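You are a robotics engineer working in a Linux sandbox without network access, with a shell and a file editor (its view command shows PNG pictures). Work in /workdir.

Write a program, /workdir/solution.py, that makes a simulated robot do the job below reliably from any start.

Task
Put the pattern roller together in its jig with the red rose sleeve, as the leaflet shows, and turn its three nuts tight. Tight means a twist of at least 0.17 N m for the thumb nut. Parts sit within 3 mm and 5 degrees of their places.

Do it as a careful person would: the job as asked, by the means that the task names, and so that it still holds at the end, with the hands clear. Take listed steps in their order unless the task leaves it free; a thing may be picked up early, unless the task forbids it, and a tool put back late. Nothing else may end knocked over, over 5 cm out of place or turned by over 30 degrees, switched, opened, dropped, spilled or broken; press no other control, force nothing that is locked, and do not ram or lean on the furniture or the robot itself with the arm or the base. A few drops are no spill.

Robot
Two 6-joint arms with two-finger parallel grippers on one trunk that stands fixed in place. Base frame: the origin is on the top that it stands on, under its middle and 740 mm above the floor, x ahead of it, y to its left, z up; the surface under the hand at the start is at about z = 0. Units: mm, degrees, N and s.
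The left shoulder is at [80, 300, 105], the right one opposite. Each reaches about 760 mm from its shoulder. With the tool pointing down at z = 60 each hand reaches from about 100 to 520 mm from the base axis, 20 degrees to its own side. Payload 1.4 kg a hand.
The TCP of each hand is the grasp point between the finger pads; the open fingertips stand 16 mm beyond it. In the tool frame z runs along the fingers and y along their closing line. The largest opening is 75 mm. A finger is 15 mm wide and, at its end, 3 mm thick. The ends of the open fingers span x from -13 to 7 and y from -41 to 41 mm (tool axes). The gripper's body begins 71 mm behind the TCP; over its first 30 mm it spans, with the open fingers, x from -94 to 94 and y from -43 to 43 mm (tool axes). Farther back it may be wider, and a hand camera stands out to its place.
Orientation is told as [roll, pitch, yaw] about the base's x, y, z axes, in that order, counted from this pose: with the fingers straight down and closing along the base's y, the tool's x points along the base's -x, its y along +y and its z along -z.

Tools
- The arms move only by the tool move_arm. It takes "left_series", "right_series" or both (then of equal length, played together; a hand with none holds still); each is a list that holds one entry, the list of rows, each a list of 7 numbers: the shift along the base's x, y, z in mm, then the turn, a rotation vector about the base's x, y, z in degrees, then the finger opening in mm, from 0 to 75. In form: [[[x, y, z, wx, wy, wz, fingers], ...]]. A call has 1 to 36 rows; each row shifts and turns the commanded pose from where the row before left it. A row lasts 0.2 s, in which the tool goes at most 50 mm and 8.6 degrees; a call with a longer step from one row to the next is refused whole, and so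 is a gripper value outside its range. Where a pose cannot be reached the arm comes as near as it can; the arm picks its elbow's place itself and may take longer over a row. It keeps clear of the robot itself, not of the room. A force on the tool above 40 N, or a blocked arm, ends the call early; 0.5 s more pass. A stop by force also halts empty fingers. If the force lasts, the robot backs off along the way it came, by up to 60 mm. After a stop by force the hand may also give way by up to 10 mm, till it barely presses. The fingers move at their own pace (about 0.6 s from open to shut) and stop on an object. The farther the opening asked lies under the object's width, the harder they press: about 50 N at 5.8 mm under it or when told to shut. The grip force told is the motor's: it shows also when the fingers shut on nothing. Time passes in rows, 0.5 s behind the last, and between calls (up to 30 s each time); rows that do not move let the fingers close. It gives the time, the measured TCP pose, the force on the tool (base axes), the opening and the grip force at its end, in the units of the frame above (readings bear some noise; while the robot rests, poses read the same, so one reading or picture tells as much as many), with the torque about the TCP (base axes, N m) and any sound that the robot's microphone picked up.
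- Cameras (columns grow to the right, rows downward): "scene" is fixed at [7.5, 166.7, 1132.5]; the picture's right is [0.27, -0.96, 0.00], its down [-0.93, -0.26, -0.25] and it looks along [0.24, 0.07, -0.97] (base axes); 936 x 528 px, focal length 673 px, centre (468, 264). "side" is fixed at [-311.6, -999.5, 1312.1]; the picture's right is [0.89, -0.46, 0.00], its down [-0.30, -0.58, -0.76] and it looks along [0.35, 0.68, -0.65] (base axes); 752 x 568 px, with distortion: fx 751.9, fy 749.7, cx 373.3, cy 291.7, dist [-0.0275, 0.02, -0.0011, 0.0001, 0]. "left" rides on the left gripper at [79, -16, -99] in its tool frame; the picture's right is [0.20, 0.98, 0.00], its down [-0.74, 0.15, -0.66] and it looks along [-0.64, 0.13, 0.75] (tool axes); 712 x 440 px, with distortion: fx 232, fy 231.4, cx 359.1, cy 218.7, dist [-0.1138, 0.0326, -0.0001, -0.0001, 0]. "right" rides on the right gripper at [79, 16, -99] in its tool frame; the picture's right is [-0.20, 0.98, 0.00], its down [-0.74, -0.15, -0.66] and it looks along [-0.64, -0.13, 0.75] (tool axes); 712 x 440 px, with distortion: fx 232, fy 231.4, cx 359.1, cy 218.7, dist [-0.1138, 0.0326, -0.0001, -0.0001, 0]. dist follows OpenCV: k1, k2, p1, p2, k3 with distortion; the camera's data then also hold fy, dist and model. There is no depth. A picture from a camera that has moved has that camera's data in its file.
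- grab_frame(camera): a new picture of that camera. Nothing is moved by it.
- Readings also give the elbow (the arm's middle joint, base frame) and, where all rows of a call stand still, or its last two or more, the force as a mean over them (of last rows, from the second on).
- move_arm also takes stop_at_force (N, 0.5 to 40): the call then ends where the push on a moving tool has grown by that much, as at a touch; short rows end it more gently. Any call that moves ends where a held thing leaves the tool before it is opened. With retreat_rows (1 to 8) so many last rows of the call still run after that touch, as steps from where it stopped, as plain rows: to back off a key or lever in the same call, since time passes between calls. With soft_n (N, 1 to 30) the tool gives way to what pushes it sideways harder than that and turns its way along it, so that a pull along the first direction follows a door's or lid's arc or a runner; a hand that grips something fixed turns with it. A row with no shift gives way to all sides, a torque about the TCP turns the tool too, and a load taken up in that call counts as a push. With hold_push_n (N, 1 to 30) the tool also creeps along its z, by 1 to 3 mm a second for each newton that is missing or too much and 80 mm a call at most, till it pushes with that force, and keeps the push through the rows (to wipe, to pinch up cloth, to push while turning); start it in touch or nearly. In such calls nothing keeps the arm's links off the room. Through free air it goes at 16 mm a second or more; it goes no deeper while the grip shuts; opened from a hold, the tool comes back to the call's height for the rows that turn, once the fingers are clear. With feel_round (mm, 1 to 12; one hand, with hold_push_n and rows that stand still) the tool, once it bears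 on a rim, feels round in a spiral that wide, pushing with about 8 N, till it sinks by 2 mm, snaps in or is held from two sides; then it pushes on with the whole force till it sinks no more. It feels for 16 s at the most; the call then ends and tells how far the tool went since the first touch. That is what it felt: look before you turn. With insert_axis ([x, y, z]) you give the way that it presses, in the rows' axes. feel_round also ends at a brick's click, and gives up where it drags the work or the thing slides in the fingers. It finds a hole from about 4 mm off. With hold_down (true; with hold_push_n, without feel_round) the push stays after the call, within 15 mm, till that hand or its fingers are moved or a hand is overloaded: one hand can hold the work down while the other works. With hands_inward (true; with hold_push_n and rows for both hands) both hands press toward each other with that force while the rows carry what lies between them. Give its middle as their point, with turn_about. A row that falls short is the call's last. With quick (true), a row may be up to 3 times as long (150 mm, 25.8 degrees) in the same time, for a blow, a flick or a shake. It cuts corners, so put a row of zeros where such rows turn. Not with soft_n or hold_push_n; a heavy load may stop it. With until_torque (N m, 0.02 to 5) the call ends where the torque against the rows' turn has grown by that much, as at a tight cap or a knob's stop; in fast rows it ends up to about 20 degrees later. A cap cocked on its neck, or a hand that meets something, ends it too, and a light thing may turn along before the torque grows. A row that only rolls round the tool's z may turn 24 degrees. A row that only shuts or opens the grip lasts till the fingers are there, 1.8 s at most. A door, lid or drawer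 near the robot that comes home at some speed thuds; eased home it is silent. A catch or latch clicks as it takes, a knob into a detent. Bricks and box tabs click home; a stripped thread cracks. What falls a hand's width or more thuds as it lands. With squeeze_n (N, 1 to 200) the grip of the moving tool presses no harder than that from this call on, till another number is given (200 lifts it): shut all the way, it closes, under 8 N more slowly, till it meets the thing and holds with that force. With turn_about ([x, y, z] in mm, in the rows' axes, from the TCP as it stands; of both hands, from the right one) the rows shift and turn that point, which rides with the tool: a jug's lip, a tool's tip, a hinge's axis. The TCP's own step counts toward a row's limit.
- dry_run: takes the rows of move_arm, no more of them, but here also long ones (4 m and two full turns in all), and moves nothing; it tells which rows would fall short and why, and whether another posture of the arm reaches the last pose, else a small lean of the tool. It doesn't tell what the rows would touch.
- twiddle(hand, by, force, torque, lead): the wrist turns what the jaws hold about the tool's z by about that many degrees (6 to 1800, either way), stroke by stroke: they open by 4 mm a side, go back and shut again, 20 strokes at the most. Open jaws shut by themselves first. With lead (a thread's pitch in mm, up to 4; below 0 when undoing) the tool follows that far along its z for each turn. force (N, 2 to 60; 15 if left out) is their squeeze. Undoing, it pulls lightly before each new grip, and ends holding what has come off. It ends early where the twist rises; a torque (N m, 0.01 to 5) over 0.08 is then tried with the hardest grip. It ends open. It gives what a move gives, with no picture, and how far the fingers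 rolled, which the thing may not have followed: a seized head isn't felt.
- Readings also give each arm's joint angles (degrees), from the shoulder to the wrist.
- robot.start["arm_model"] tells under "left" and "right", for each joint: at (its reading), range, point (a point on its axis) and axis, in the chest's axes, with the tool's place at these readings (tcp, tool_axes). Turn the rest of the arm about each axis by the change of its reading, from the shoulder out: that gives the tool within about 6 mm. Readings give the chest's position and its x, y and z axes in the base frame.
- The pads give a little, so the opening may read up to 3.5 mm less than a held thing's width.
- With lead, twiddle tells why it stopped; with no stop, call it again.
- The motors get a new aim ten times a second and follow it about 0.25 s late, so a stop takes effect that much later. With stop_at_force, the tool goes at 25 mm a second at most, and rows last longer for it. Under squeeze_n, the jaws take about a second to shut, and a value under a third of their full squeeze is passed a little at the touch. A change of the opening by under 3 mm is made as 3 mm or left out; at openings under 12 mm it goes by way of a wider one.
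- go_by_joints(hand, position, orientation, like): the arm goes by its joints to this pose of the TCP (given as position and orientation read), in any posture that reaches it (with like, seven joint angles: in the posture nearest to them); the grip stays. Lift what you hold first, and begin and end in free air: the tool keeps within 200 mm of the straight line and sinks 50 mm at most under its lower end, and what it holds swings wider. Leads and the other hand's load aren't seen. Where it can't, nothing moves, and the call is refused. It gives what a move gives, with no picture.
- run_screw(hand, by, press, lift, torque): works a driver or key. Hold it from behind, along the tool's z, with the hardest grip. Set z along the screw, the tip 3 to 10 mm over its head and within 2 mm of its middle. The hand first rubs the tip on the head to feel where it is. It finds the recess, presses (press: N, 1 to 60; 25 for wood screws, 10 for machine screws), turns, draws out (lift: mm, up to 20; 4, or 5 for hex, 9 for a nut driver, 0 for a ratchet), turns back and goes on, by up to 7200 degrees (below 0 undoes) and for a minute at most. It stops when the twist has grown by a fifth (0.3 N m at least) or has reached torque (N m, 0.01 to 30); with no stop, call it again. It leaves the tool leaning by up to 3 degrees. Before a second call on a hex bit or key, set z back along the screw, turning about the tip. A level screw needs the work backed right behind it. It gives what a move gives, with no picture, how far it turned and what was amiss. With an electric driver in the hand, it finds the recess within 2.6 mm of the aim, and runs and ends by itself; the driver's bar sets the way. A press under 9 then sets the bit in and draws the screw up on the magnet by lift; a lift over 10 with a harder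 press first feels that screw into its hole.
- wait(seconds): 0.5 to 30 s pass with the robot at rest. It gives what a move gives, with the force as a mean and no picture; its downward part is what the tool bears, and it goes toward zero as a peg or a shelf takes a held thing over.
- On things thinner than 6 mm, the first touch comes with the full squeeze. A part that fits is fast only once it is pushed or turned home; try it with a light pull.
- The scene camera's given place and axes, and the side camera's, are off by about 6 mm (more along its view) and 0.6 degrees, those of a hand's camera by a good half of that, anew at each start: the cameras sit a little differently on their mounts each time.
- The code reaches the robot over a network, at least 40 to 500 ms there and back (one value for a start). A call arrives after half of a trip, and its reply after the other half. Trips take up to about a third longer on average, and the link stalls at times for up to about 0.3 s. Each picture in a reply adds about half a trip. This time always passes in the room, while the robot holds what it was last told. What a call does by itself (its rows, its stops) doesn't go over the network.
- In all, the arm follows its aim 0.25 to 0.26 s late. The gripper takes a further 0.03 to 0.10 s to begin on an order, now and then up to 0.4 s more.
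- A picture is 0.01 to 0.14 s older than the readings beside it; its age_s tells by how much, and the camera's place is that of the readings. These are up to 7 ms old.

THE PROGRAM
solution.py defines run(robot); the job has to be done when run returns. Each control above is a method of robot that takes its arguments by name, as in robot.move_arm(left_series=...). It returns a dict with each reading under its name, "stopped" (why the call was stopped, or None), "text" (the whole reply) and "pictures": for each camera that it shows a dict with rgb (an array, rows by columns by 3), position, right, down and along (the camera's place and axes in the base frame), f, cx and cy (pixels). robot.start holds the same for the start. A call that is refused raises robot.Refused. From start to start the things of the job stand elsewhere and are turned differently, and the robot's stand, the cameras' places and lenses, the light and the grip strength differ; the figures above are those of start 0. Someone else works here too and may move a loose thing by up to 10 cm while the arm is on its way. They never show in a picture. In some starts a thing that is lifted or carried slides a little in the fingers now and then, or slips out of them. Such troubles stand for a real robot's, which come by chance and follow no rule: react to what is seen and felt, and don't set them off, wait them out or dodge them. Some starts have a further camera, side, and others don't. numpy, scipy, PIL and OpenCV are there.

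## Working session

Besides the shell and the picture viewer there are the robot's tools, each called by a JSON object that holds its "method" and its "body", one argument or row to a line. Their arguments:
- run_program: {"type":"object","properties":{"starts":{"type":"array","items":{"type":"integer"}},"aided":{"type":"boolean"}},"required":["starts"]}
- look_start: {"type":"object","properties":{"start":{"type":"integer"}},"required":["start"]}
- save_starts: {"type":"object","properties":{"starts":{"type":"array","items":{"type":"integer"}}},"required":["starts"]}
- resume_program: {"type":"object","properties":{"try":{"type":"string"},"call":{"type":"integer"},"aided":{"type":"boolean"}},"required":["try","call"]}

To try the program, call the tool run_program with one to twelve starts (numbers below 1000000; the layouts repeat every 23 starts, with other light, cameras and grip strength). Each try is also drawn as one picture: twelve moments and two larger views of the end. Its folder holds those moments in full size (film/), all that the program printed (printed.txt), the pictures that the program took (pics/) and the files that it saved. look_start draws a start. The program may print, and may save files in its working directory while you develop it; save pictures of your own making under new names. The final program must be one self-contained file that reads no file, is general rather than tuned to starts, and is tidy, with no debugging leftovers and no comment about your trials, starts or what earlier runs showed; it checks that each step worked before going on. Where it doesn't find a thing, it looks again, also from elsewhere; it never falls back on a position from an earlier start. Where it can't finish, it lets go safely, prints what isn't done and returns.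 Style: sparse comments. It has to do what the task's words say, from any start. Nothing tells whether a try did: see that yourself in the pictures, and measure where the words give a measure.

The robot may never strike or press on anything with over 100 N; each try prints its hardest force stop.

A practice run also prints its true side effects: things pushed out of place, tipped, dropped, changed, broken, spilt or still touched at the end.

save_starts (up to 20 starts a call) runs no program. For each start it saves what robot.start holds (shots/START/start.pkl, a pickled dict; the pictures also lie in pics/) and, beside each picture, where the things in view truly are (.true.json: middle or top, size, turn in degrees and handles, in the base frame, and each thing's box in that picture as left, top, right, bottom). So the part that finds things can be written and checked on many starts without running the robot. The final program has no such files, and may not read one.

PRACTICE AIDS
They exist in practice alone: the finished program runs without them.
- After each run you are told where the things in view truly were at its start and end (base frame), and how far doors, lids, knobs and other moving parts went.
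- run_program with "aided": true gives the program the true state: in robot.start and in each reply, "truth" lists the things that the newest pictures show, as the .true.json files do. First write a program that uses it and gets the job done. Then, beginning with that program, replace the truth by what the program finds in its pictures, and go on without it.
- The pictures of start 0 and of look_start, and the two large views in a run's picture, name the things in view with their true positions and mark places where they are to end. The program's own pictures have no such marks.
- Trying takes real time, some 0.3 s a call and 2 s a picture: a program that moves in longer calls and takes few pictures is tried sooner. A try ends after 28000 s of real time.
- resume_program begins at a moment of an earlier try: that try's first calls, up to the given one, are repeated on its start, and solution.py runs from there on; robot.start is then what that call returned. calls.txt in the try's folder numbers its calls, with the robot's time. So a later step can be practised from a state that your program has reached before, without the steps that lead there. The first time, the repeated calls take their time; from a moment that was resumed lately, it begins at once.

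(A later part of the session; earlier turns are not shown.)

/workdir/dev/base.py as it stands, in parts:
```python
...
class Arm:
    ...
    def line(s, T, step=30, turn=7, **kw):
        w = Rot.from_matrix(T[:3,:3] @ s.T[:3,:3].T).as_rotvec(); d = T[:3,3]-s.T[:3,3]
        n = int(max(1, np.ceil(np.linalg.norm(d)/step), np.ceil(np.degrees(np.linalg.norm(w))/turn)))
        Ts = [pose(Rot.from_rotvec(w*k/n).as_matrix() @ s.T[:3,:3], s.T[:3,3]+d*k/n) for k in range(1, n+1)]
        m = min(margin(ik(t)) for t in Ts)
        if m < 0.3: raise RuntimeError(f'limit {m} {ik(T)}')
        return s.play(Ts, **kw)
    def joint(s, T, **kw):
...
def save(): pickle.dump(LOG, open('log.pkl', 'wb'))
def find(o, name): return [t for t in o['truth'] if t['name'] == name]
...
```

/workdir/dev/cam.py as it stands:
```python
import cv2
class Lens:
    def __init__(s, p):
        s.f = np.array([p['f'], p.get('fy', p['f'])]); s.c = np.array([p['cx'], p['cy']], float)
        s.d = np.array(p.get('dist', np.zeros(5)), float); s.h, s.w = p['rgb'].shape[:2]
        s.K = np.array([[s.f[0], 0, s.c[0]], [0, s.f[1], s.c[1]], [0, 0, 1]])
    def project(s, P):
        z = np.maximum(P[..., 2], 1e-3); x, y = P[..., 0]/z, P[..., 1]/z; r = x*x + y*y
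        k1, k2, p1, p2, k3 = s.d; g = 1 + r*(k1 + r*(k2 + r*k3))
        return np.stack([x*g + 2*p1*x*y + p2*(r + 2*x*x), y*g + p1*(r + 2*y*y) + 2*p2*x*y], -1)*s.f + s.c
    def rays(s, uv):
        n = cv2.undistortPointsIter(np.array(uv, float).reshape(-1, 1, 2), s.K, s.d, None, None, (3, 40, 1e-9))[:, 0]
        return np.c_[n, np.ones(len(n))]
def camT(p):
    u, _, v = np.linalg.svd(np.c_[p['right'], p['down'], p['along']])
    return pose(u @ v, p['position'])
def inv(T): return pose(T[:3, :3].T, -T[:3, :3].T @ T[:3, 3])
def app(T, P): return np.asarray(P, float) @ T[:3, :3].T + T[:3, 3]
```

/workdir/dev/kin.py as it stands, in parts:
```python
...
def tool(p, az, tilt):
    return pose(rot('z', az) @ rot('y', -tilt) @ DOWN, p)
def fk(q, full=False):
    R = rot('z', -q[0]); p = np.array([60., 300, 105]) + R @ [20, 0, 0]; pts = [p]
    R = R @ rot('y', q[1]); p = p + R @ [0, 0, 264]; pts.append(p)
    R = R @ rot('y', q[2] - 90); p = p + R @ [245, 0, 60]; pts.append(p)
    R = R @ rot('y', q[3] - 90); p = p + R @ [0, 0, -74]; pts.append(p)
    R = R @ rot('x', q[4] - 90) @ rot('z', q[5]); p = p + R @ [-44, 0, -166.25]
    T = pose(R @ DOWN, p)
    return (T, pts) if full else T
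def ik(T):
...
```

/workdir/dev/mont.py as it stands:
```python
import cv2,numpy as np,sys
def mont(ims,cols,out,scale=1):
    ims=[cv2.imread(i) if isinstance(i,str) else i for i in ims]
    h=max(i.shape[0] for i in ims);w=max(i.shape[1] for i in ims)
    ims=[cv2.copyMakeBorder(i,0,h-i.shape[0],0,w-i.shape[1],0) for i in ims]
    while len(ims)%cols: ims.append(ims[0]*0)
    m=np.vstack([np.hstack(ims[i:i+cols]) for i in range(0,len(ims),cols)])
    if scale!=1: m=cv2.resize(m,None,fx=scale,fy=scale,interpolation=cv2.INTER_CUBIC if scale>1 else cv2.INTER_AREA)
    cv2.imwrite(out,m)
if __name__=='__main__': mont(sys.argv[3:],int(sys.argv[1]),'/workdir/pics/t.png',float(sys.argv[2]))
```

```bash
cd /workdir; cat > dev/e4.py <<'E'
def run(robot):
    a = Arm(robot); rng = np.random.default_rng(1)
    try:
        jx, jy, _ = find(robot.start, 'roller frame')[0]['centre']
        pic = robot.start['pictures']['left']; ln = Lens(pic); M = inv(a.T) @ camT(pic)
        p = a.T[:3,3]; az0 = np.degrees(np.arctan2(p[1]-300, p[0]-60))
        a.line(tool([p[0], p[1], 150], 0, 5)); a.line(tool([p[0], p[1], 230], az0, 25))
        G = np.array([[0,0,16],[0,41,16],[0,-41,16],[95,-16,-99],[-94,70,-60],[-94,-70,-60],[12,70,-60],[12,-70,-60],[-120,0,-170]])
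        def safe(q):
            P = app(fk(q), G); return P[:,2].min() > 160 and P[:,1].max() < jy+330 and (P[:,0] - .5*P[:,2]).max() < jx+120 and np.hypot(P[:,0]-60, P[:,1]-300).min() > 110
        J = np.array([[jx+x, jy+y, z] for x, y, z in [(50,115,15),(-50,115,15),(50,-115,15),(-50,-115,15),(0,67,139),(0,-67,139)]])
        Q = []
        while len(Q) < 400:
            q = rng.uniform([-100,-30,55,55,55,-115],[80,35,120,86,125,115])
            if not safe(q): continue
            P = app(inv(fk(q) @ M), J); uv = ln.project(P)
            if P[:,2].min() > 40 and P[:,2].max() < 420 and ((uv[:,0] > 10) & (uv[:,0] < 700) & (uv[:,1] > 5) & ((uv[:,1] < 215) | (np.abs(uv[:,0]-350) > 190))).sum() >= 6: Q.append(q)
        Q = np.array(Q); pick = [0]
        while len(pick) < 34: pick.append(np.min([np.linalg.norm((Q-Q[i])*[2,1,1,1,1,.5], axis=1) for i in pick], 0).argmax())
        Q = sorted(Q[pick], key=lambda q: q[0]//25*1000 + q[5]*(-1)**(q[0]//25))
        for k, q in enumerate(Q):
            q0 = ik(a.T)
            if not all(safe(q0+(q-q0)*s) for s in np.linspace(.1,1,20)):
                via = (q0+q)/2; via[1:5] = [-10,75,80,90]; a.joint(fk(via))
            a.g = [75, 40, 75, 16][k % 4]
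            a.joint(fk(q), extra=3); a.pic()
        a.joint(tool([60+250*np.cos(-1.3), 300+250*np.sin(-1.3), 260], -75, 30)); a.pic('scene')
    finally:
        save()
E
cat dev/kin.py dev/cam.py dev/base.py dev/e4.py > solution.py
```

```text
(no output)
```

{"method": "run_program", "body": {
  "starts": [14,21],
  "aided": true
}}

```text
start 14: the program ran to its end; ended at 124 s after 76 calls; force stops 0; side effects: none; picture: runs/008_start14/film.png
truly, at the start (base frame, mm): wooden core middle [317.0, 586.0, 50.0], turned 171.0 degrees; rose sleeve middle [183.0, 730.0, 48.0], turned -180.0 degrees; foam roller middle [430.0, 559.0, 50.0], turned -23.0 degrees; wooden handle middle [168.0, 192.0, 51.0], turned 110.0 degrees; side plate middle [403.0, 216.0, 18.0], turned -89.0 degrees; thumb nut middle [395.0, 433.0, 7.0], turned -6.0 degrees; thumb nut middle [229.0, 368.0, 7.0], turned -56.0 degrees; thumb nut middle [414.0, 342.0, 7.0], turned 145.0 degrees; plate rest middle [403.0, 216.0, 7.0], turned -89.0 degrees; roller frame middle [325.0, 400.0, 74.0], turned -90.0 degrees; door leaflet middle [614.0, -290.0, 133.0], turned -90.0 degrees; corner rose middle [385.0, 100.0, 10.0], turned -87.0 degrees; roller leaflet middle [614.0, 400.0, 133.0], turned -90.0 degrees; corner rose middle [450.0, 100.0, 10.0], turned -92.0 degrees; long beading strip middle [345.0, -68.0, 8.0], turned 0.0 degrees; short beading strip middle [275.0, 95.0, 8.0], turned -91.0 degrees
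truly, at the end (base frame, mm): wooden core middle [317.0, 586.0, 50.0], turned 171.0 degrees; rose sleeve middle [183.0, 730.0, 48.0], turned -180.0 degrees; foam roller middle [430.0, 559.0, 50.0], turned -23.0 degrees; wooden handle middle [168.0, 192.0, 51.0], turned 110.0 degrees; side plate middle [403.0, 216.0, 18.0], turned -89.0 degrees; thumb nut middle [395.0, 433.0, 7.0], turned -6.0 degrees; thumb nut middle [229.0, 368.0, 7.0], turned -56.0 degrees; thumb nut middle [414.0, 342.0, 7.0], turned 145.0 degrees; door leaflet middle [614.0, -290.0, 133.0], turned -90.0 degrees; long beading strip middle [345.0, -68.0, 8.0], turned 0.0 degrees; short beading strip middle [275.0, 40.0, 8.0], turned -88.0 degrees; short beading strip middle [275.0, 95.0, 8.0], turned -91.0 degrees; knob holder middle [435.0, -575.0, 13.0], turned -90.0 degrees; long beading strip middle [345.0, -20.0, 8.0], turned 2.0 degrees; cork block middle [285.0, -575.0, 20.0], turned 2.0 degrees; corner rose middle [385.0, 38.0, 10.0], turned -94.0 degrees

start 21: the program ran to its end; ended at 115 s after 75 calls; force stops 0; side effects: none; picture: runs/008_start21/film.png
truly, at the start (base frame, mm): wooden core middle [414.0, 371.0, 50.0], turned 35.0 degrees; rose sleeve middle [167.0, 288.0, 48.0], turned -155.0 degrees; foam roller middle [427.0, 244.0, 50.0], turned -20.0 degrees; wooden handle middle [154.0, 18.0, 51.0], turned 95.0 degrees; side plate middle [425.0, 94.0, 18.0], turned -69.0 degrees; thumb nut middle [295.0, 44.0, 7.0], turned -58.0 degrees; thumb nut middle [120.0, 101.0, 7.0], turned 50.0 degrees; thumb nut middle [225.0, 73.0, 7.0], turned 122.0 degrees; long beading strip middle [345.0, -268.0, 8.0], turned 0.0 degrees; long beading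 strip middle [345.0, -220.0, 8.0], turned 2.0 degrees; roller frame middle [325.0, 200.0, 74.0], turned -90.0 degrees; corner rose middle [385.0, -162.0, 10.0], turned -94.0 degrees; corner rose middle [450.0, -162.0, 10.0], turned -85.0 degrees; ribbed sleeve middle [395.0, 470.0, 48.0], turned 0.0 degrees; short beading strip middle [275.0, -160.0, 8.0], turned -88.0 degrees; corner rose middle [385.0, -100.0, 10.0], turned -87.0 degrees
truly, at the end (base frame, mm): wooden core middle [414.0, 371.0, 50.0], turned 35.0 degrees; rose sleeve middle [167.0, 288.0, 48.0], turned -155.0 degrees; foam roller middle [427.0, 244.0, 50.0], turned -20.0 degrees; wooden handle middle [154.0, 18.0, 51.0], turned 95.0 degrees; side plate middle [425.0, 94.0, 18.0], turned -69.0 degrees; thumb nut middle [295.0, 44.0, 7.0], turned -58.0 degrees; thumb nut middle [120.0, 101.0, 7.0], turned 50.0 degrees; thumb nut middle [225.0, 73.0, 7.0], turned 122.0 degrees; long beading strip middle [345.0, -268.0, 8.0], turned 0.0 degrees; long beading strip middle [345.0, -220.0, 8.0], turned 2.0 degrees; corner rose middle [385.0, -162.0, 10.0], turned -94.0 degrees; corner rose middle [450.0, -162.0, 10.0], turned -85.0 degrees; short beading strip middle [275.0, -160.0, 8.0], turned -88.0 degrees; corner rose middle [385.0, -100.0, 10.0], turned -87.0 degrees; corner rose middle [450.0, -100.0, 10.0], turned -92.0 degrees; short beading strip middle [275.0, -105.0, 8.0], turned -91.0 degrees
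```

```bash
cd /workdir; ls; ls dev runs; wc -l dev/*.py; cat dev/kin.py dev/cam.py
```

```text
dev
pics
runs
shots
solution.py
start0
dev:
ba0.py
base.py
cam.py
e2.py
e3.py
e4.py
fit.py
j1.pkl
j1.py
j2.pkl
j2.py
j3.py
j4.py
k0.py
k1.py
kin.py
lib.py
mont.py
truth.py

runs:
003_start2
004_start0
005_start0
005_start13
005_start7
006_start14
007_start12
008_start14
008_start21
   28 dev/ba0.py
   45 dev/base.py
   18 dev/cam.py
   18 dev/e2.py
   20 dev/e3.py
   29 dev/e4.py
   77 dev/fit.py
   50 dev/j1.py
   47 dev/j2.py
   28 dev/j3.py
   43 dev/j4.py
   19 dev/k0.py
   16 dev/k1.py
   36 dev/kin.py
    5 dev/lib.py
   10 dev/mont.py
   14 dev/truth.py
  503 total
import numpy as np
from scipy.spatial.transform import Rotation as Rot
DOWN = np.diag([-1., 1., -1.])
LOW = np.array([-148., -88, 2, -88, 2, -118]); HIGH = np.array([173., 118, 175, 88, 178, 118])
def rot(axis, deg):
    c, s = np.cos(np.radians(deg)), np.sin(np.radians(deg))
    if axis == 'x': return np.array([[1, 0, 0], [0, c, -s], [0, s, c]])
    if axis == 'y': return np.array([[c, 0, s], [0, 1, 0], [-s, 0, c]])
    return np.array([[c, -s, 0], [s, c, 0], [0, 0, 1]])
def pose(R, p):
    T = np.eye(4); T[:3, :3] = R; T[:3, 3] = p; return T
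def tool(p, az, tilt):
    return pose(rot('z', az) @ rot('y', -tilt) @ DOWN, p)
def fk(q, full=False):
    R = rot('z', -q[0]); p = np.array([60., 300, 105]) + R @ [20, 0, 0]; pts = [p]
    R = R @ rot('y', q[1]); p = p + R @ [0, 0, 264]; pts.append(p)
    R = R @ rot('y', q[2] - 90); p = p + R @ [245, 0, 60]; pts.append(p)
    R = R @ rot('y', q[3] - 90); p = p + R @ [0, 0, -74]; pts.append(p)
    R = R @ rot('x', q[4] - 90) @ rot('z', q[5]); p = p + R @ [-44, 0, -166.25]
    T = pose(R @ DOWN, p)
    return (T, pts) if full else T
def ik(T):
    R = T[:3, :3] @ DOWN; w = T[:3, 3] - R @ [-44, 0, -166.25] - [60, 300, 105]
    az = np.degrees(np.arctan2(w[1], w[0])); M = rot('z', -az) @ R
    q5 = np.degrees(np.arcsin(np.clip(-M[1, 2], -1, 1))); s = np.degrees(np.arctan2(M[0, 2], M[2, 2]))
    q6 = np.degrees(np.arctan2(M[1, 0], M[1, 1]))
    a = np.hypot(w[0], w[1]) - 20 + 74*np.sin(np.radians(s)); b = w[2] + 74*np.cos(np.radians(s))
    fore = np.hypot(245, 60); c = (a*a + b*b - 264**2 - fore**2)/(2*264*fore)
    if abs(c) > 1: return None
    e = np.arccos(c)
    q2 = np.degrees(np.arctan2(a, b) - np.arctan2(fore*np.sin(e), 264 + fore*c))
    q3 = np.degrees(e + np.arctan2(60, 245))
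    return np.array([-az, q2, q3, s + 180 - q2 - q3, q5 + 90, q6])
def margin(q): return -99 if q is None else min((q - LOW).min(), (HIGH - q).min())
def readT(o, h='left'): return pose(Rot.from_euler('xyz', o[h+'_orientation'], degrees=True).as_matrix() @ DOWN, o[h+'_position'])
def readq(o, h='left'): return np.delete(o[h+'_joint angles'], 2)
import cv2
class Lens:
    def __init__(s, p):
        s.f = np.array([p['f'], p.get('fy', p['f'])]); s.c = np.array([p['cx'], p['cy']], float)
        s.d = np.array(p.get('dist', np.zeros(5)), float); s.h, s.w = p['rgb'].shape[:2]
        s.K = np.array([[s.f[0], 0, s.c[0]], [0, s.f[1], s.c[1]], [0, 0, 1]])
    def project(s, P):
        z = np.maximum(P[..., 2], 1e-3); x, y = P[..., 0]/z, P[..., 1]/z; r = x*x + y*y
        k1, k2, p1, p2, k3 = s.d; g = 1 + r*(k1 + r*(k2 + r*k3))
        return np.stack([x*g + 2*p1*x*y + p2*(r + 2*x*x), y*g + p1*(r + 2*y*y) + 2*p2*x*y], -1)*s.f + s.c
    def rays(s, uv):
        n = cv2.undistortPointsIter(np.array(uv, float).reshape(-1, 1, 2), s.K, s.d, None, None, (3, 40, 1e-9))[:, 0]
        return np.c_[n, np.ones(len(n))]
def camT(p):
    u, _, v = np.linalg.svd(np.c_[p['right'], p['down'], p['along']])
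    return pose(u @ v, p['position'])
def inv(T): return pose(T[:3, :3].T, -T[:3, :3].T @ T[:3, 3])
def app(T, P): return np.asarray(P, float) @ T[:3, :3].T + T[:3, 3]
```

```bash
cd /workdir; cat dev/fit.py dev/base.py dev/lib.py dev/e4.py
```

```text
GREEN, ANY, METAL = 0, 1, 2
def nudge(x): return pose(Rot.from_rotvec(np.radians(x[3:6])).as_matrix(), x[:3])
def unit(v): return v/np.maximum(np.linalg.norm(v, axis=-1, keepdims=True), 1e-9)
def edge(P, along, out, kind, weight=1.):
    P = np.atleast_2d(P); b = lambda v: np.broadcast_to(v, P.shape)
    return np.c_[P, b(along), b(out), np.full(len(P), kind), np.full(len(P), weight)]
def segment(a, b, out, kind, gap=3., weight=1.):
    a, b = np.array(a, float), np.array(b, float); n = max(2, int(np.linalg.norm(b - a)/gap))
    return edge(a + np.linspace(0, 1, n + 2)[1:-1, None]*(b - a), unit(b - a), out, kind, weight)
def ring(c, r, kind, a0=0, a1=360, n=24, sign=1, weight=1.):
    a = np.radians(a0 + (np.arange(n) + .5)/n*(a1 - a0)); o = np.c_[np.cos(a), np.sin(a), 0*a]
    return edge(c + r*o, np.c_[-o[:, 1], o[:, 0], 0*a], sign*o, kind, weight)
def rectangle(hx, hy, z, kind, gap=3., weight=1.):
    return np.vstack([segment([s*hx, -hy, z], [s*hx, hy, z], [s, 0, 0], kind, gap, weight) for s in (1, -1)] +
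                     [segment([-hx, s*hy, z], [hx, s*hy, z], [0, s, 0], kind, gap/2, weight) for s in (1, -1)])
def flanks(c, r, z0, z1, eye, kind, gap=2., weight=1.):
    d = eye[:2] - c[:2]; rho = np.hypot(*d)
    if rho < 2*r: return np.zeros((0, 11))
    out = []
    for s in (1, -1):
        a = np.arctan2(d[1], d[0]) + s*np.arccos(r/rho); o = np.array([np.cos(a), np.sin(a), 0])
        out.append(segment([*(c[:2] + r*o[:2]), z0], [*(c[:2] + r*o[:2]), z1], o, kind, gap, weight))
    return np.vstack(out)
def far_arc(c, r, eye, kind, n=5, weight=1., span=65):
    a = np.degrees(np.arctan2(c[1] - eye[1], c[0] - eye[0]))
    return ring(c, r, kind, a - span, a + span, n, weight=weight)
def sample(img, uv):
    return cv2.remap(img, uv[..., 0].astype('f'), uv[..., 1].astype('f'), cv2.INTER_LINEAR, borderMode=cv2.BORDER_REPLICATE)
def response(inner, outer, kind):
    d = (inner - outer)/((inner + outer).mean(-1, keepdims=True)/2 + 20)
    return np.choose(kind, [d[..., 1] - d[..., 0], np.linalg.norm(d, axis=-1)*.6, d[..., 2]*.8])
def image_edges(lens, E, T):
    P = app(T, E[:, :3]); uv = lens.project(P)
    t = unit(lens.project(P + .2*E[:, 3:6] @ T[:3, :3].T) - uv); n = np.c_[-t[:, 1], t[:, 0]]
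    n *= np.sign(((lens.project(P + .2*E[:, 6:9] @ T[:3, :3].T) - uv)*n).sum(1) + 1e-12)[:, None]
    ok = (P[:, 2] > 10) & (np.hypot(P[:, 0], P[:, 1]) < 2.2*P[:, 2]) & (uv > 3).all(1) & (uv < [lens.w - 4, lens.h - 4]).all(1)
    return uv, n, ok
def trace(img, uv, n, kind, reach):
    s = np.arange(-reach - 1.5, reach + 1.6, .5); t = np.c_[-n[:, 1], n[:, 0]][:, None]
    at = uv[:, None] + n[:, None]*s[:, None]
    prof = (sample(img, at) + sample(img, at + t) + sample(img, at - t))/3
    r = response(prof[:, :-4], prof[:, 4:], kind[:, None]); s = s[2:-2]
    raw = r*((prof[:, :-4] + prof[:, 4:]).mean(-1)/2 + 20)
    peak = (raw[:, 1:-1] >= raw[:, :-2]) & (raw[:, 1:-1] > raw[:, 2:])
    merit = np.sqrt(np.maximum(r[:, 1:-1], 0))*peak*np.exp(-.5*(s[1:-1]/reach)**2)
    k = merit.argmax(1) + 1; i = np.arange(len(k)); a, b, c = raw[i, k - 1], raw[i, k], raw[i, k + 1]
    return s[k] + .5*np.clip(.5*(a - c)/np.minimum(a - 2*b + c, -1e-6), -.5, .5), r[i, k]*(merit.max(1) > 0)
def fit(img, lens, outline, place, prior, reaches=(8, 5, 3, 2, 2), hidden=None, x=None, dbg=None):
    x = np.zeros(len(prior)) if x is None else np.array(x, float); info0 = np.diag(1/np.array(prior, float)**2)
    for reach in reaches:
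        T = place(x); E = outline(inv(T)[:3, 3]); uv, n, ok = image_edges(lens, E, T)
        if hidden is not None: ok &= sample(hidden, uv[None])[0] == 0
        E, uv, n = E[ok], uv[ok], n[ok]
        if len(E) < 6: return x, info0, 0, 0
        off, strength = trace(img, uv, n, E[:, 9].astype(int), reach)
        goal = (uv*n).sum(1) + off; trust = np.clip(strength/.2, 0, 1)**2*E[:, 10]
        miss = lambda x: (lens.project(app(place(x), E[:, :3]))*n).sum(1) - goal
        J = np.stack([(miss(x + d) - miss(x))/.01 for d in np.eye(len(x))*.01], 1)
        for scale in (reach, reach/2, reach/3.5, reach/3.5):
            r = miss(x); w = trust/(1 + (r/scale)**2)**2/(reach/2)**2
            info = J.T @ (J*w[:, None]) + info0
            x = x - np.linalg.solve(info, J.T @ (w*r) + info0 @ x)
    good = (np.abs(miss(x)) < 1) & (strength > .06)
    if dbg is not None: dbg.update(uv=lens.project(app(place(x), E[:, :3])), hit=uv + n*off[:, None], good=good, E=E, r=miss(x), s=strength)
    return x, info, good.sum(), good.mean()
def draw(img, dbg, k=3):
    im = cv2.resize(np.clip(img[..., ::-1]*1.2, 0, 255).astype('uint8'), None, fx=k, fy=k, interpolation=cv2.INTER_CUBIC)
    for d in dbg if isinstance(dbg, list) else [dbg]:
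        if 'uv' not in d: continue
        for p, g in zip(d['uv'], d['good']): cv2.circle(im, tuple(((p + .5)*k*4 - 2).astype(int)), 5, (255, 0, 255) if g else (0, 0, 255), -1, cv2.LINE_AA, 2)
    return im
def slab(hx, hy, z0, z1, eye, kind, gap=3., weight=1.):
    E = []
    for s in (1, -1):
        z = z0 if s*eye[0] > hx else z1; E.append(segment([s*hx, -hy, z], [s*hx, hy, z], [s, 0, 0], kind, gap, weight))
        z = z0 if s*eye[1] > hy else z1; E.append(segment([-hx, s*hy, z], [hx, s*hy, z], [0, s, 0], kind, gap/2, weight))
    return np.vstack(E)
import pickle, time
np.set_printoptions(precision=1, suppress=True, linewidth=170)
LOG = []
class Arm:
    def __init__(s, robot):
        s.r = robot; s.last = robot.start; s.T = readT(s.last); s.g = 75
    def note(s, tag, o):
        if 'left_position' in o: s.last = o
        d = dict(s.last); d.update(o); d['tag'] = tag; d['cmd'] = s.T.copy(); LOG.append(d)
        if 'left_position' in o:
            e = Rot.from_matrix(readT(o)[:3,:3] @ s.T[:3,:3].T).as_rotvec(degrees=True)
            extra = [l for l in o['text'].split('\n') if not l.startswith(('left joints', 'left_','right_','chest','time'))]
            say(tag, 't', o['time'], 'pos', o['left_position'], 'err', readT(o)[:3,3]-s.T[:3,3], e, 'F', o['left_wrist_force'], 'M', o['left_moment'], 'w', o['left_grip_width'], o['left_finger_force'], o['stopped'] or '', extra or '')
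        return o
    def play(s, Ts, tag='go', extra=0, **kw):
        rows = []
        for T in Ts:
            rows.append([*(T[:3,3]-s.T[:3,3]), *Rot.from_matrix(T[:3,:3] @ s.T[:3,:3].T).as_rotvec(degrees=True), s.g]); s.T = T
        rows += [[0,0,0,0,0,0,s.g]]*extra
        for i in range(0, len(rows), 36):
            out = s.r.move_arm(left_series=[[list(map(float, r)) for r in rows[i:i+36]]], **kw)
        return s.note(tag, out)
    def line(s, T, step=30, turn=7, **kw):
        w = Rot.from_matrix(T[:3,:3] @ s.T[:3,:3].T).as_rotvec(); d = T[:3,3]-s.T[:3,3]
        n = int(max(1, np.ceil(np.linalg.norm(d)/step), np.ceil(np.degrees(np.linalg.norm(w))/turn)))
        Ts = [pose(Rot.from_rotvec(w*k/n).as_matrix() @ s.T[:3,:3], s.T[:3,3]+d*k/n) for k in range(1, n+1)]
        m = min(margin(ik(t)) for t in Ts)
        if m < 0.3: raise RuntimeError(f'limit {m} {ik(T)}')
        return s.play(Ts, **kw)
    def joint(s, T, **kw):
        a, b = ik(s.T), ik(T)
        if margin(b) < 0.3: raise RuntimeError(f'limit {b}')
        n = 1
        while True:
            Ts = [fk(a+(b-a)*k/n) for k in range(n+1)]
            if all(np.linalg.norm(x[:3,3]-y[:3,3]) < 35 and Rot.from_matrix(x[:3,:3] @ y[:3,:3].T).magnitude() < np.radians(8) for x, y in zip(Ts, Ts[1:])): break
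            n += 1
        return s.play(Ts[1:], **kw)
    def shift(s, d, **kw): return s.line(pose(s.T[:3,:3], s.T[:3,3]+d), **kw)
    def pic(s, cam='left', tag='pic'):
        return s.note(tag, s.r.grab_frame(camera=cam))
def save(): pickle.dump(LOG, open('log.pkl', 'wb'))
def find(o, name): return [t for t in o['truth'] if t['name'] == name]
def say(*a):
    with open('out.txt', 'a') as f: print(*a, file=f)
import pickle,sys
exec(open('/workdir/dev/kin.py').read()); exec(open('/workdir/dev/cam.py').read())
from mont import mont
np.set_printoptions(precision=1,suppress=True,linewidth=170)
exec(open('/workdir/dev/fit.py').read())
def run(robot):
    a = Arm(robot); rng = np.random.default_rng(1)
    try:
        jx, jy, _ = find(robot.start, 'roller frame')[0]['centre']
        pic = robot.start['pictures']['left']; ln = Lens(pic); M = inv(a.T) @ camT(pic)
        p = a.T[:3,3]; az0 = np.degrees(np.arctan2(p[1]-300, p[0]-60))
        a.line(tool([p[0], p[1], 150], 0, 5)); a.line(tool([p[0], p[1], 230], az0, 25))
        G = np.array([[0,0,16],[0,41,16],[0,-41,16],[95,-16,-99],[-94,70,-60],[-94,-70,-60],[12,70,-60],[12,-70,-60],[-120,0,-170]])
        def safe(q):
            P = app(fk(q), G); return P[:,2].min() > 160 and P[:,1].max() < jy+330 and (P[:,0] - .5*P[:,2]).max() < jx+120 and np.hypot(P[:,0]-60, P[:,1]-300).min() > 110
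        J = np.array([[jx+x, jy+y, z] for x, y, z in [(50,115,15),(-50,115,15),(50,-115,15),(-50,-115,15),(0,67,139),(0,-67,139)]])
        Q = []
        while len(Q) < 400:
            q = rng.uniform([-100,-30,55,55,55,-115],[80,35,120,86,125,115])
            if not safe(q): continue
            P = app(inv(fk(q) @ M), J); uv = ln.project(P)
            if P[:,2].min() > 40 and P[:,2].max() < 420 and ((uv[:,0] > 10) & (uv[:,0] < 700) & (uv[:,1] > 5) & ((uv[:,1] < 215) | (np.abs(uv[:,0]-350) > 190))).sum() >= 6: Q.append(q)
        Q = np.array(Q); pick = [0]
        while len(pick) < 34: pick.append(np.min([np.linalg.norm((Q-Q[i])*[2,1,1,1,1,.5], axis=1) for i in pick], 0).argmax())
        Q = sorted(Q[pick], key=lambda q: q[0]//25*1000 + q[5]*(-1)**(q[0]//25))
        for k, q in enumerate(Q):
            q0 = ik(a.T)
            if not all(safe(q0+(q-q0)*s) for s in np.linspace(.1,1,20)):
                via = (q0+q)/2; via[1:5] = [-10,75,80,90]; a.joint(fk(via))
            a.g = [75, 40, 75, 16][k % 4]
            a.joint(fk(q), extra=3); a.pic()
        a.joint(tool([60+250*np.cos(-1.3), 300+250*np.sin(-1.3), 260], -75, 30)); a.pic('scene')
    finally:
        save()
```

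```bash
cd /workdir; cat dev/j1.py dev/j2.py dev/j4.py dev/truth.py
```

```text
import sys; sys.path.insert(0,'dev')
from lib import *
RODS=[67,15,-67]
def jig(eye):
    E=[rectangle(18.3,85.3,17,GREEN), rectangle(48,113,17,ANY,5,.3)]
    for y in RODS:
        E+=[flanks(np.array([0,y]),3,123,138,eye,METAL,1.5), far_arc(np.array([0,y,138.5]),2.8,eye,METAL), flanks(np.array([0,y]),5,40,117,eye,ANY,5,.3)]
    return np.vstack(E)
def finger(w,s):
    return np.array([[x,s*(w/2+y),z] for x,y,z in [(9,0,17),(-8,0,17),(9,4,16),(9,0,-66),(9,29,-56),(9,29,-70),(-80,0,-66),(-80,29,-66)]])
def mask(lens,C,w):
    m=np.zeros((lens.h,lens.w),'uint8')
    for s in (1,-1): cv2.fillConvexPoly(m,cv2.convexHull(lens.project(app(inv(C),finger(w,s))).astype('int32')),1)
    m[325:,180:540]=1
    return cv2.dilate(m,np.ones((11,11),'uint8'))
def coarse(img,lens,T0,E,hid,span=7):
    img=cv2.GaussianBlur(img,(0,0),1.5); best=(-1,)
    c=np.zeros(3)
    for step,sp in ((1.,span),(.4,1.)):
        g=np.arange(-sp,sp+.01,step)
        for rz in np.arange(-sp*.6,sp*.6+.01,1.5*step):
            for rx in g:
                for ry in g:
                    R=Rot.from_rotvec(np.radians(c+[rx,ry,rz])).as_matrix(); T=pose(R,[0,0,0])@T0
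                    uv,n,ok=image_edges(lens,E,T); ok&=sample(hid,uv[None])[0]==0
                    r=response(sample(img,(uv-2.5*n)[None])[0],sample(img,(uv+2.5*n)[None])[0],E[:,9].astype(int))
                    sc=(np.clip(r,-.3,.4)*ok*E[:,10]).sum()
                    if sc>best[0]: best=(sc,c+[rx,ry,rz],T)
        c=best[1]
    return best[2]
if __name__=='__main__':
  out={}
  for run in sys.argv[1:]:
    L=[o for o in pickle.load(open(f'runs/{run}/log.pkl','rb')) if 'left' in o['pictures']][:18]
    J=pose(np.eye(3),[t for t in L[0]['truth'] if t['name']=='roller frame'][0]['centre'][:2]+[0])
    ims=[];dq=None;out[run]=[]
    order=[8]+[i for i in range(len(L)) if i!=8] if len(L)>8 else range(len(L))
    for i in order:
        o=L[i];p=o['pictures']['left'];ln=Lens(p);img=p['rgb'].astype('f');M=inv(readT(o))@camT(p);hid=mask(ln,M,o['left_grip_width'])
        q=ik(readT(o))
        T0=inv(fk(q+(0 if dq is None else dq))@M)@J
        T0=coarse(img,ln,T0,jig(inv(T0)[:3,3])[::2],hid,7 if dq is None else 2)
        d={}
        x,info,n,fr=fit(img,ln,jig,lambda x:T0@nudge(x),[8,8,8,3,3,3],hidden=hid,dbg=d)
        C=J@inv(T0@nudge(x)); e=ik(C@inv(M))-q
        if dq is None: dq=e
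        print(i,q,'dq',e.round(2).tolist(),n,round(fr,2),np.sqrt(np.diag(np.linalg.inv(info))).round(2).tolist())
        out[run].append(dict(i=i,q=q,C=C,M=M,info=info,J=J,cmd=o['cmd'])); ims.append(draw(img,d,2)[:560,250:1150])
    mont(ims[:6],2,f'pics/{run}.png')
  pickle.dump(out,open('dev/j1.pkl','wb'))
import sys; sys.path.insert(0,'dev')
from j1 import *
names='bx by bz gx gy gz0 y1 y2 y3 rr rs ztip zsh rtip'.split()
G=np.array([49,114,17,18.2,85,15,67,15,-67,5,3,138.5,119,2.8])
def model(g,eye):
    E=[slab(18,85,17,17,eye,GREEN), rectangle(48,113,17,ANY,5,.6)]
    E[0][:,0]*=g[3]/18;E[0][:,1]*=g[4]/85
    near=((E[0][:,6:9]*(eye-E[0][:,:3])).sum(1)>0); E[0][near,2]=g[5]
    E[1][:,0]*=g[0]/48;E[1][:,1]*=g[1]/113;E[1][:,2]=g[2]
    lab=[0,1]
    for y in g[6:9]:
        E+=[flanks(np.array([0,y]),g[10],124,137,eye,ANY,1.5), far_arc(np.array([0,y,g[11]]),g[13],eye,METAL), flanks(np.array([0,y]),g[9],50,117,eye,ANY,3,.6)]
        lab+=[2,3,4]
    model.lab=np.concatenate([[l]*len(e) for l,e in zip(lab,E)])
    return np.vstack(E)
D=pickle.load(open('dev/j1.pkl','rb')); V=[]
for run in D:
    L=[o for o in pickle.load(open(f'runs/{run}/log.pkl','rb')) if 'left' in o['pictures']]
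    for d in D[run]:
        if d['i'] in (14,16,17): continue
        o=L[d['i']];p=o['pictures']['left'];ln=Lens(p)
        V.append(dict(d,run=run,ln=ln,img=p['rgb'].astype('f'),hid=mask(ln,d['M'],o['left_grip_width']),T=inv(d['C'])@d['J']))
for it,reach in enumerate([4,4,3,3,3,2,2,2,2,2]):
    H=np.diag(1/np.array([3,3,2,1,.01,3,2,2,2,1,1,.02,1,1.])**2);b=np.zeros(len(G));R=[];LB=[]
    for v in V:
        x,v['info'],n,fr=fit(v['img'],v['ln'],lambda e:model(G,e),lambda x:v['T']@nudge(x),[8,8,8,3,3,3],(reach,reach),hidden=v['hid'])
        v['T']=T=v['T']@nudge(x); eye=inv(T)[:3,3]; E=model(G,eye); lab=model.lab
        uv,n,ok=image_edges(v['ln'],E,T); ok&=sample(v['hid'],uv[None])[0]==0
        off,st=trace(v['img'],uv[ok],n[ok],E[ok,9].astype(int),reach)
        f=lambda g,x:(v['ln'].project(app(T@nudge(x),model(g,eye)[ok,:3]))*n[ok]).sum(1)
        f0=f(G,np.zeros(6))
        Jg=np.stack([(f(G+d,np.zeros(6))-f0)/.01 for d in np.eye(len(G))*.01],1);Jx=np.stack([(f(G,d)-f0)/.01 for d in np.eye(6)*.01],1)
        w=np.clip(st/.2,0,1)**2/(1+(off/(reach/2.5))**2)**2
        A=Jx.T@(Jx*w[:,None])+np.eye(6)*.01;B=Jx.T@(Jg*w[:,None])
        H+=Jg.T@(Jg*w[:,None])-B.T@np.linalg.solve(A,B); b+=Jg.T@(w*off)-B.T@np.linalg.solve(A,Jx.T@(w*off))
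        R.append(off);LB.append(lab[ok])
    G=G+np.linalg.solve(H,b);R=np.concatenate(R);LB=np.concatenate(LB)
print(dict(zip(names,G.round(2).tolist())),[round(np.median(np.abs(R[LB==l])),2) for l in range(5)])
ims=[]
for v in V:
    v['C']=v['J']@inv(v['T']); print(v['i'],v['q'],(ik(v['C']@inv(v['M']))-v['q']).round(2).tolist())
for v in (V[0],V[7],V[15],V[24]):
    d={};fit(v['img'],v['ln'],lambda e:model(G,e),lambda x:v['T']@nudge(x),[8,8,8,3,3,3],(2,),hidden=v['hid'],dbg=d)
    c=v['ln'].project(app(v['T'],[0,40,100])).astype(int)*5
    ims.append(draw(v['img'],d,5)[max(0,c[1]-300):,max(0,c[0]-400):][:500,:800])
mont(ims,2,'pics/t.png')
pickle.dump([{k:v[k] for k in('run','i','q','C','M','info','J','cmd')} for v in V],open('dev/j2.pkl','wb'))
import sys; sys.path.insert(0,'dev')
from lib import *
from scipy.optimize import least_squares
np.set_printoptions(precision=2)
exec(open('dev/j3.py').read().split('for run in')[0])
def fkl(q,l):
    R = rot('z', -q[0]); p = np.array([60., 300, 105]) + R @ [20+l[0], l[5], 0]
    R = R @ rot('y', q[1]); p = p + R @ [0, 0, 264+l[1]]
    R = R @ rot('y', q[2] - 90); p = p + R @ [245+l[2], 0, 60]
    R = R @ rot('y', q[3] - 90); p = p + R @ [l[4], 0, -74+l[3]]
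    R = R @ rot('x', q[4] - 90) @ rot('z', q[5]); p = p + R @ [-44, 0, -166.25]
    return pose(R @ DOWN, p)
def fkt(q,t):
    R = rot('z', -q[0])@rot('x',t[0]); p = np.array([60., 300, 105]) + R @ [20, 0, 0]
    R = R @ rot('y', q[1])@rot('x',t[1])@rot('z',t[2]); p = p + R @ [0, 0, 264]
    R = R @ rot('y', q[2] - 90)@rot('x',t[3])@rot('z',t[4]); p = p + R @ [245, 0, 60]
    R = R @ rot('y', q[3] - 90); p = p + R @ [0, 0, -74]
    R = R @ rot('x', q[4] - 90)@rot('y',t[5]) @ rot('z', q[5]); p = p + R @ [-44, 0, -166.25]
    return pose(R @ DOWN, p)
B=pose(np.eye(3),[60,300,0])
blocks=dict(off=[4]*6,mount=[4,4,4,.6,.6,.6],flex=[1]*6,base=[20,20,20,2,2,2],shift=[20,20,20,1e-4,1e-4,1e-4],scale=[1]*6,back=[.5]*6,link=[3]*6,twist=[1.5]*6,tool=[4,4,4,3,3,3])
for run in ('005_start13','005_start7'):
  W=[v for v in V if v['run']==run]
  L=[o for o in pickle.load(open(f'runs/{run}/log.pkl','rb')) if 'left' in o['pictures']]
  for v in W:
    v['tau']=torque(v['q']); v['dir']=np.sign(v['q']-readq(L[v['i']-1])) if v['i'] else np.zeros(6)
  for name in ('off mount shift','off mount shift flex','off mount shift back','off mount shift flex back','off mount base back','off mount shift twist back'):
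    use=name.split(); sig=np.concatenate([blocks[k] for k in use])
    def pred(x,v):
        g={k:np.zeros(6) for k in blocks}; g.update({k:x[6*i:6*i+6] for i,k in enumerate(use)})
        q=v['q']+g['off']-g['flex']*v['tau']+g['scale']*(v['q']-[0,0,90,80,90,0])/57+g['back']*v['dir']
        return B@nudge(g['base']+g['shift'])@inv(B)@(fkt(q,g['twist']) if 'twist' in use else fkl(q,g['link']))@nudge(g['tool'])@v['M']@nudge(g['mount'])
    def res(x):
        r=[x/sig]
        for v in W:
            e=log6(inv(v['J'])@v['C']@inv(pred(x,v))@v['J']); r.append(np.linalg.cholesky(v['info']).T@e)
        return np.concatenate(r)
    s=least_squares(res,np.zeros(len(sig)),x_scale=sig,loss='soft_l1',f_scale=3)
    E=np.array([log6(pose(np.eye(3),[0,0,-139])@inv(v['J'])@v['C']@inv(pred(s.x,v))@v['J']@pose(np.eye(3),[0,0,139])) for v in W])
    print(run[-2:],name,round(s.cost),'rms',E.std(0).round(2).tolist(),*([s.x[6*i:6*i+6].round(2).tolist() for i in range(len(use))] if 1 else []))
    if name=='off mount shift flex back':
        print(np.c_[E,[v['dir'] for v in W]])
        q=ik(tool([398,298,131],0,0)); v=dict(W[0],q=q,tau=torque(q),dir=0*q); print('home err',(pred(s.x,v)@inv(v['M']@nudge(s.x[6:12])))[:3,3]-[398,298,131])
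import json,glob,pickle
def truth(s):
    out=[]
    for f in glob.glob(f'/workdir/shots/{s}/pics/*.true.json'):
        for t in json.load(open(f))['things']:
            if not any(o['name']==t['name'] and o['centre']==t['centre'] for o in out): out.append(t)
    return out
if __name__=='__main__':
  for s in range(23):
    st=pickle.load(open(f'/workdir/shots/{s}/start.pkl','rb'))
    print(s,list(st['pictures']),st['pictures']['scene']['position'],st['left_position'],st['right_position'], st['chest position'])
    for t in sorted(truth(s),key=lambda t:t['name']):
        if any(k in t['name'] for k in('beading','corner','door')): continue
        print('   ',t['name'],t['centre'],t['size'],t['yaw'])
```

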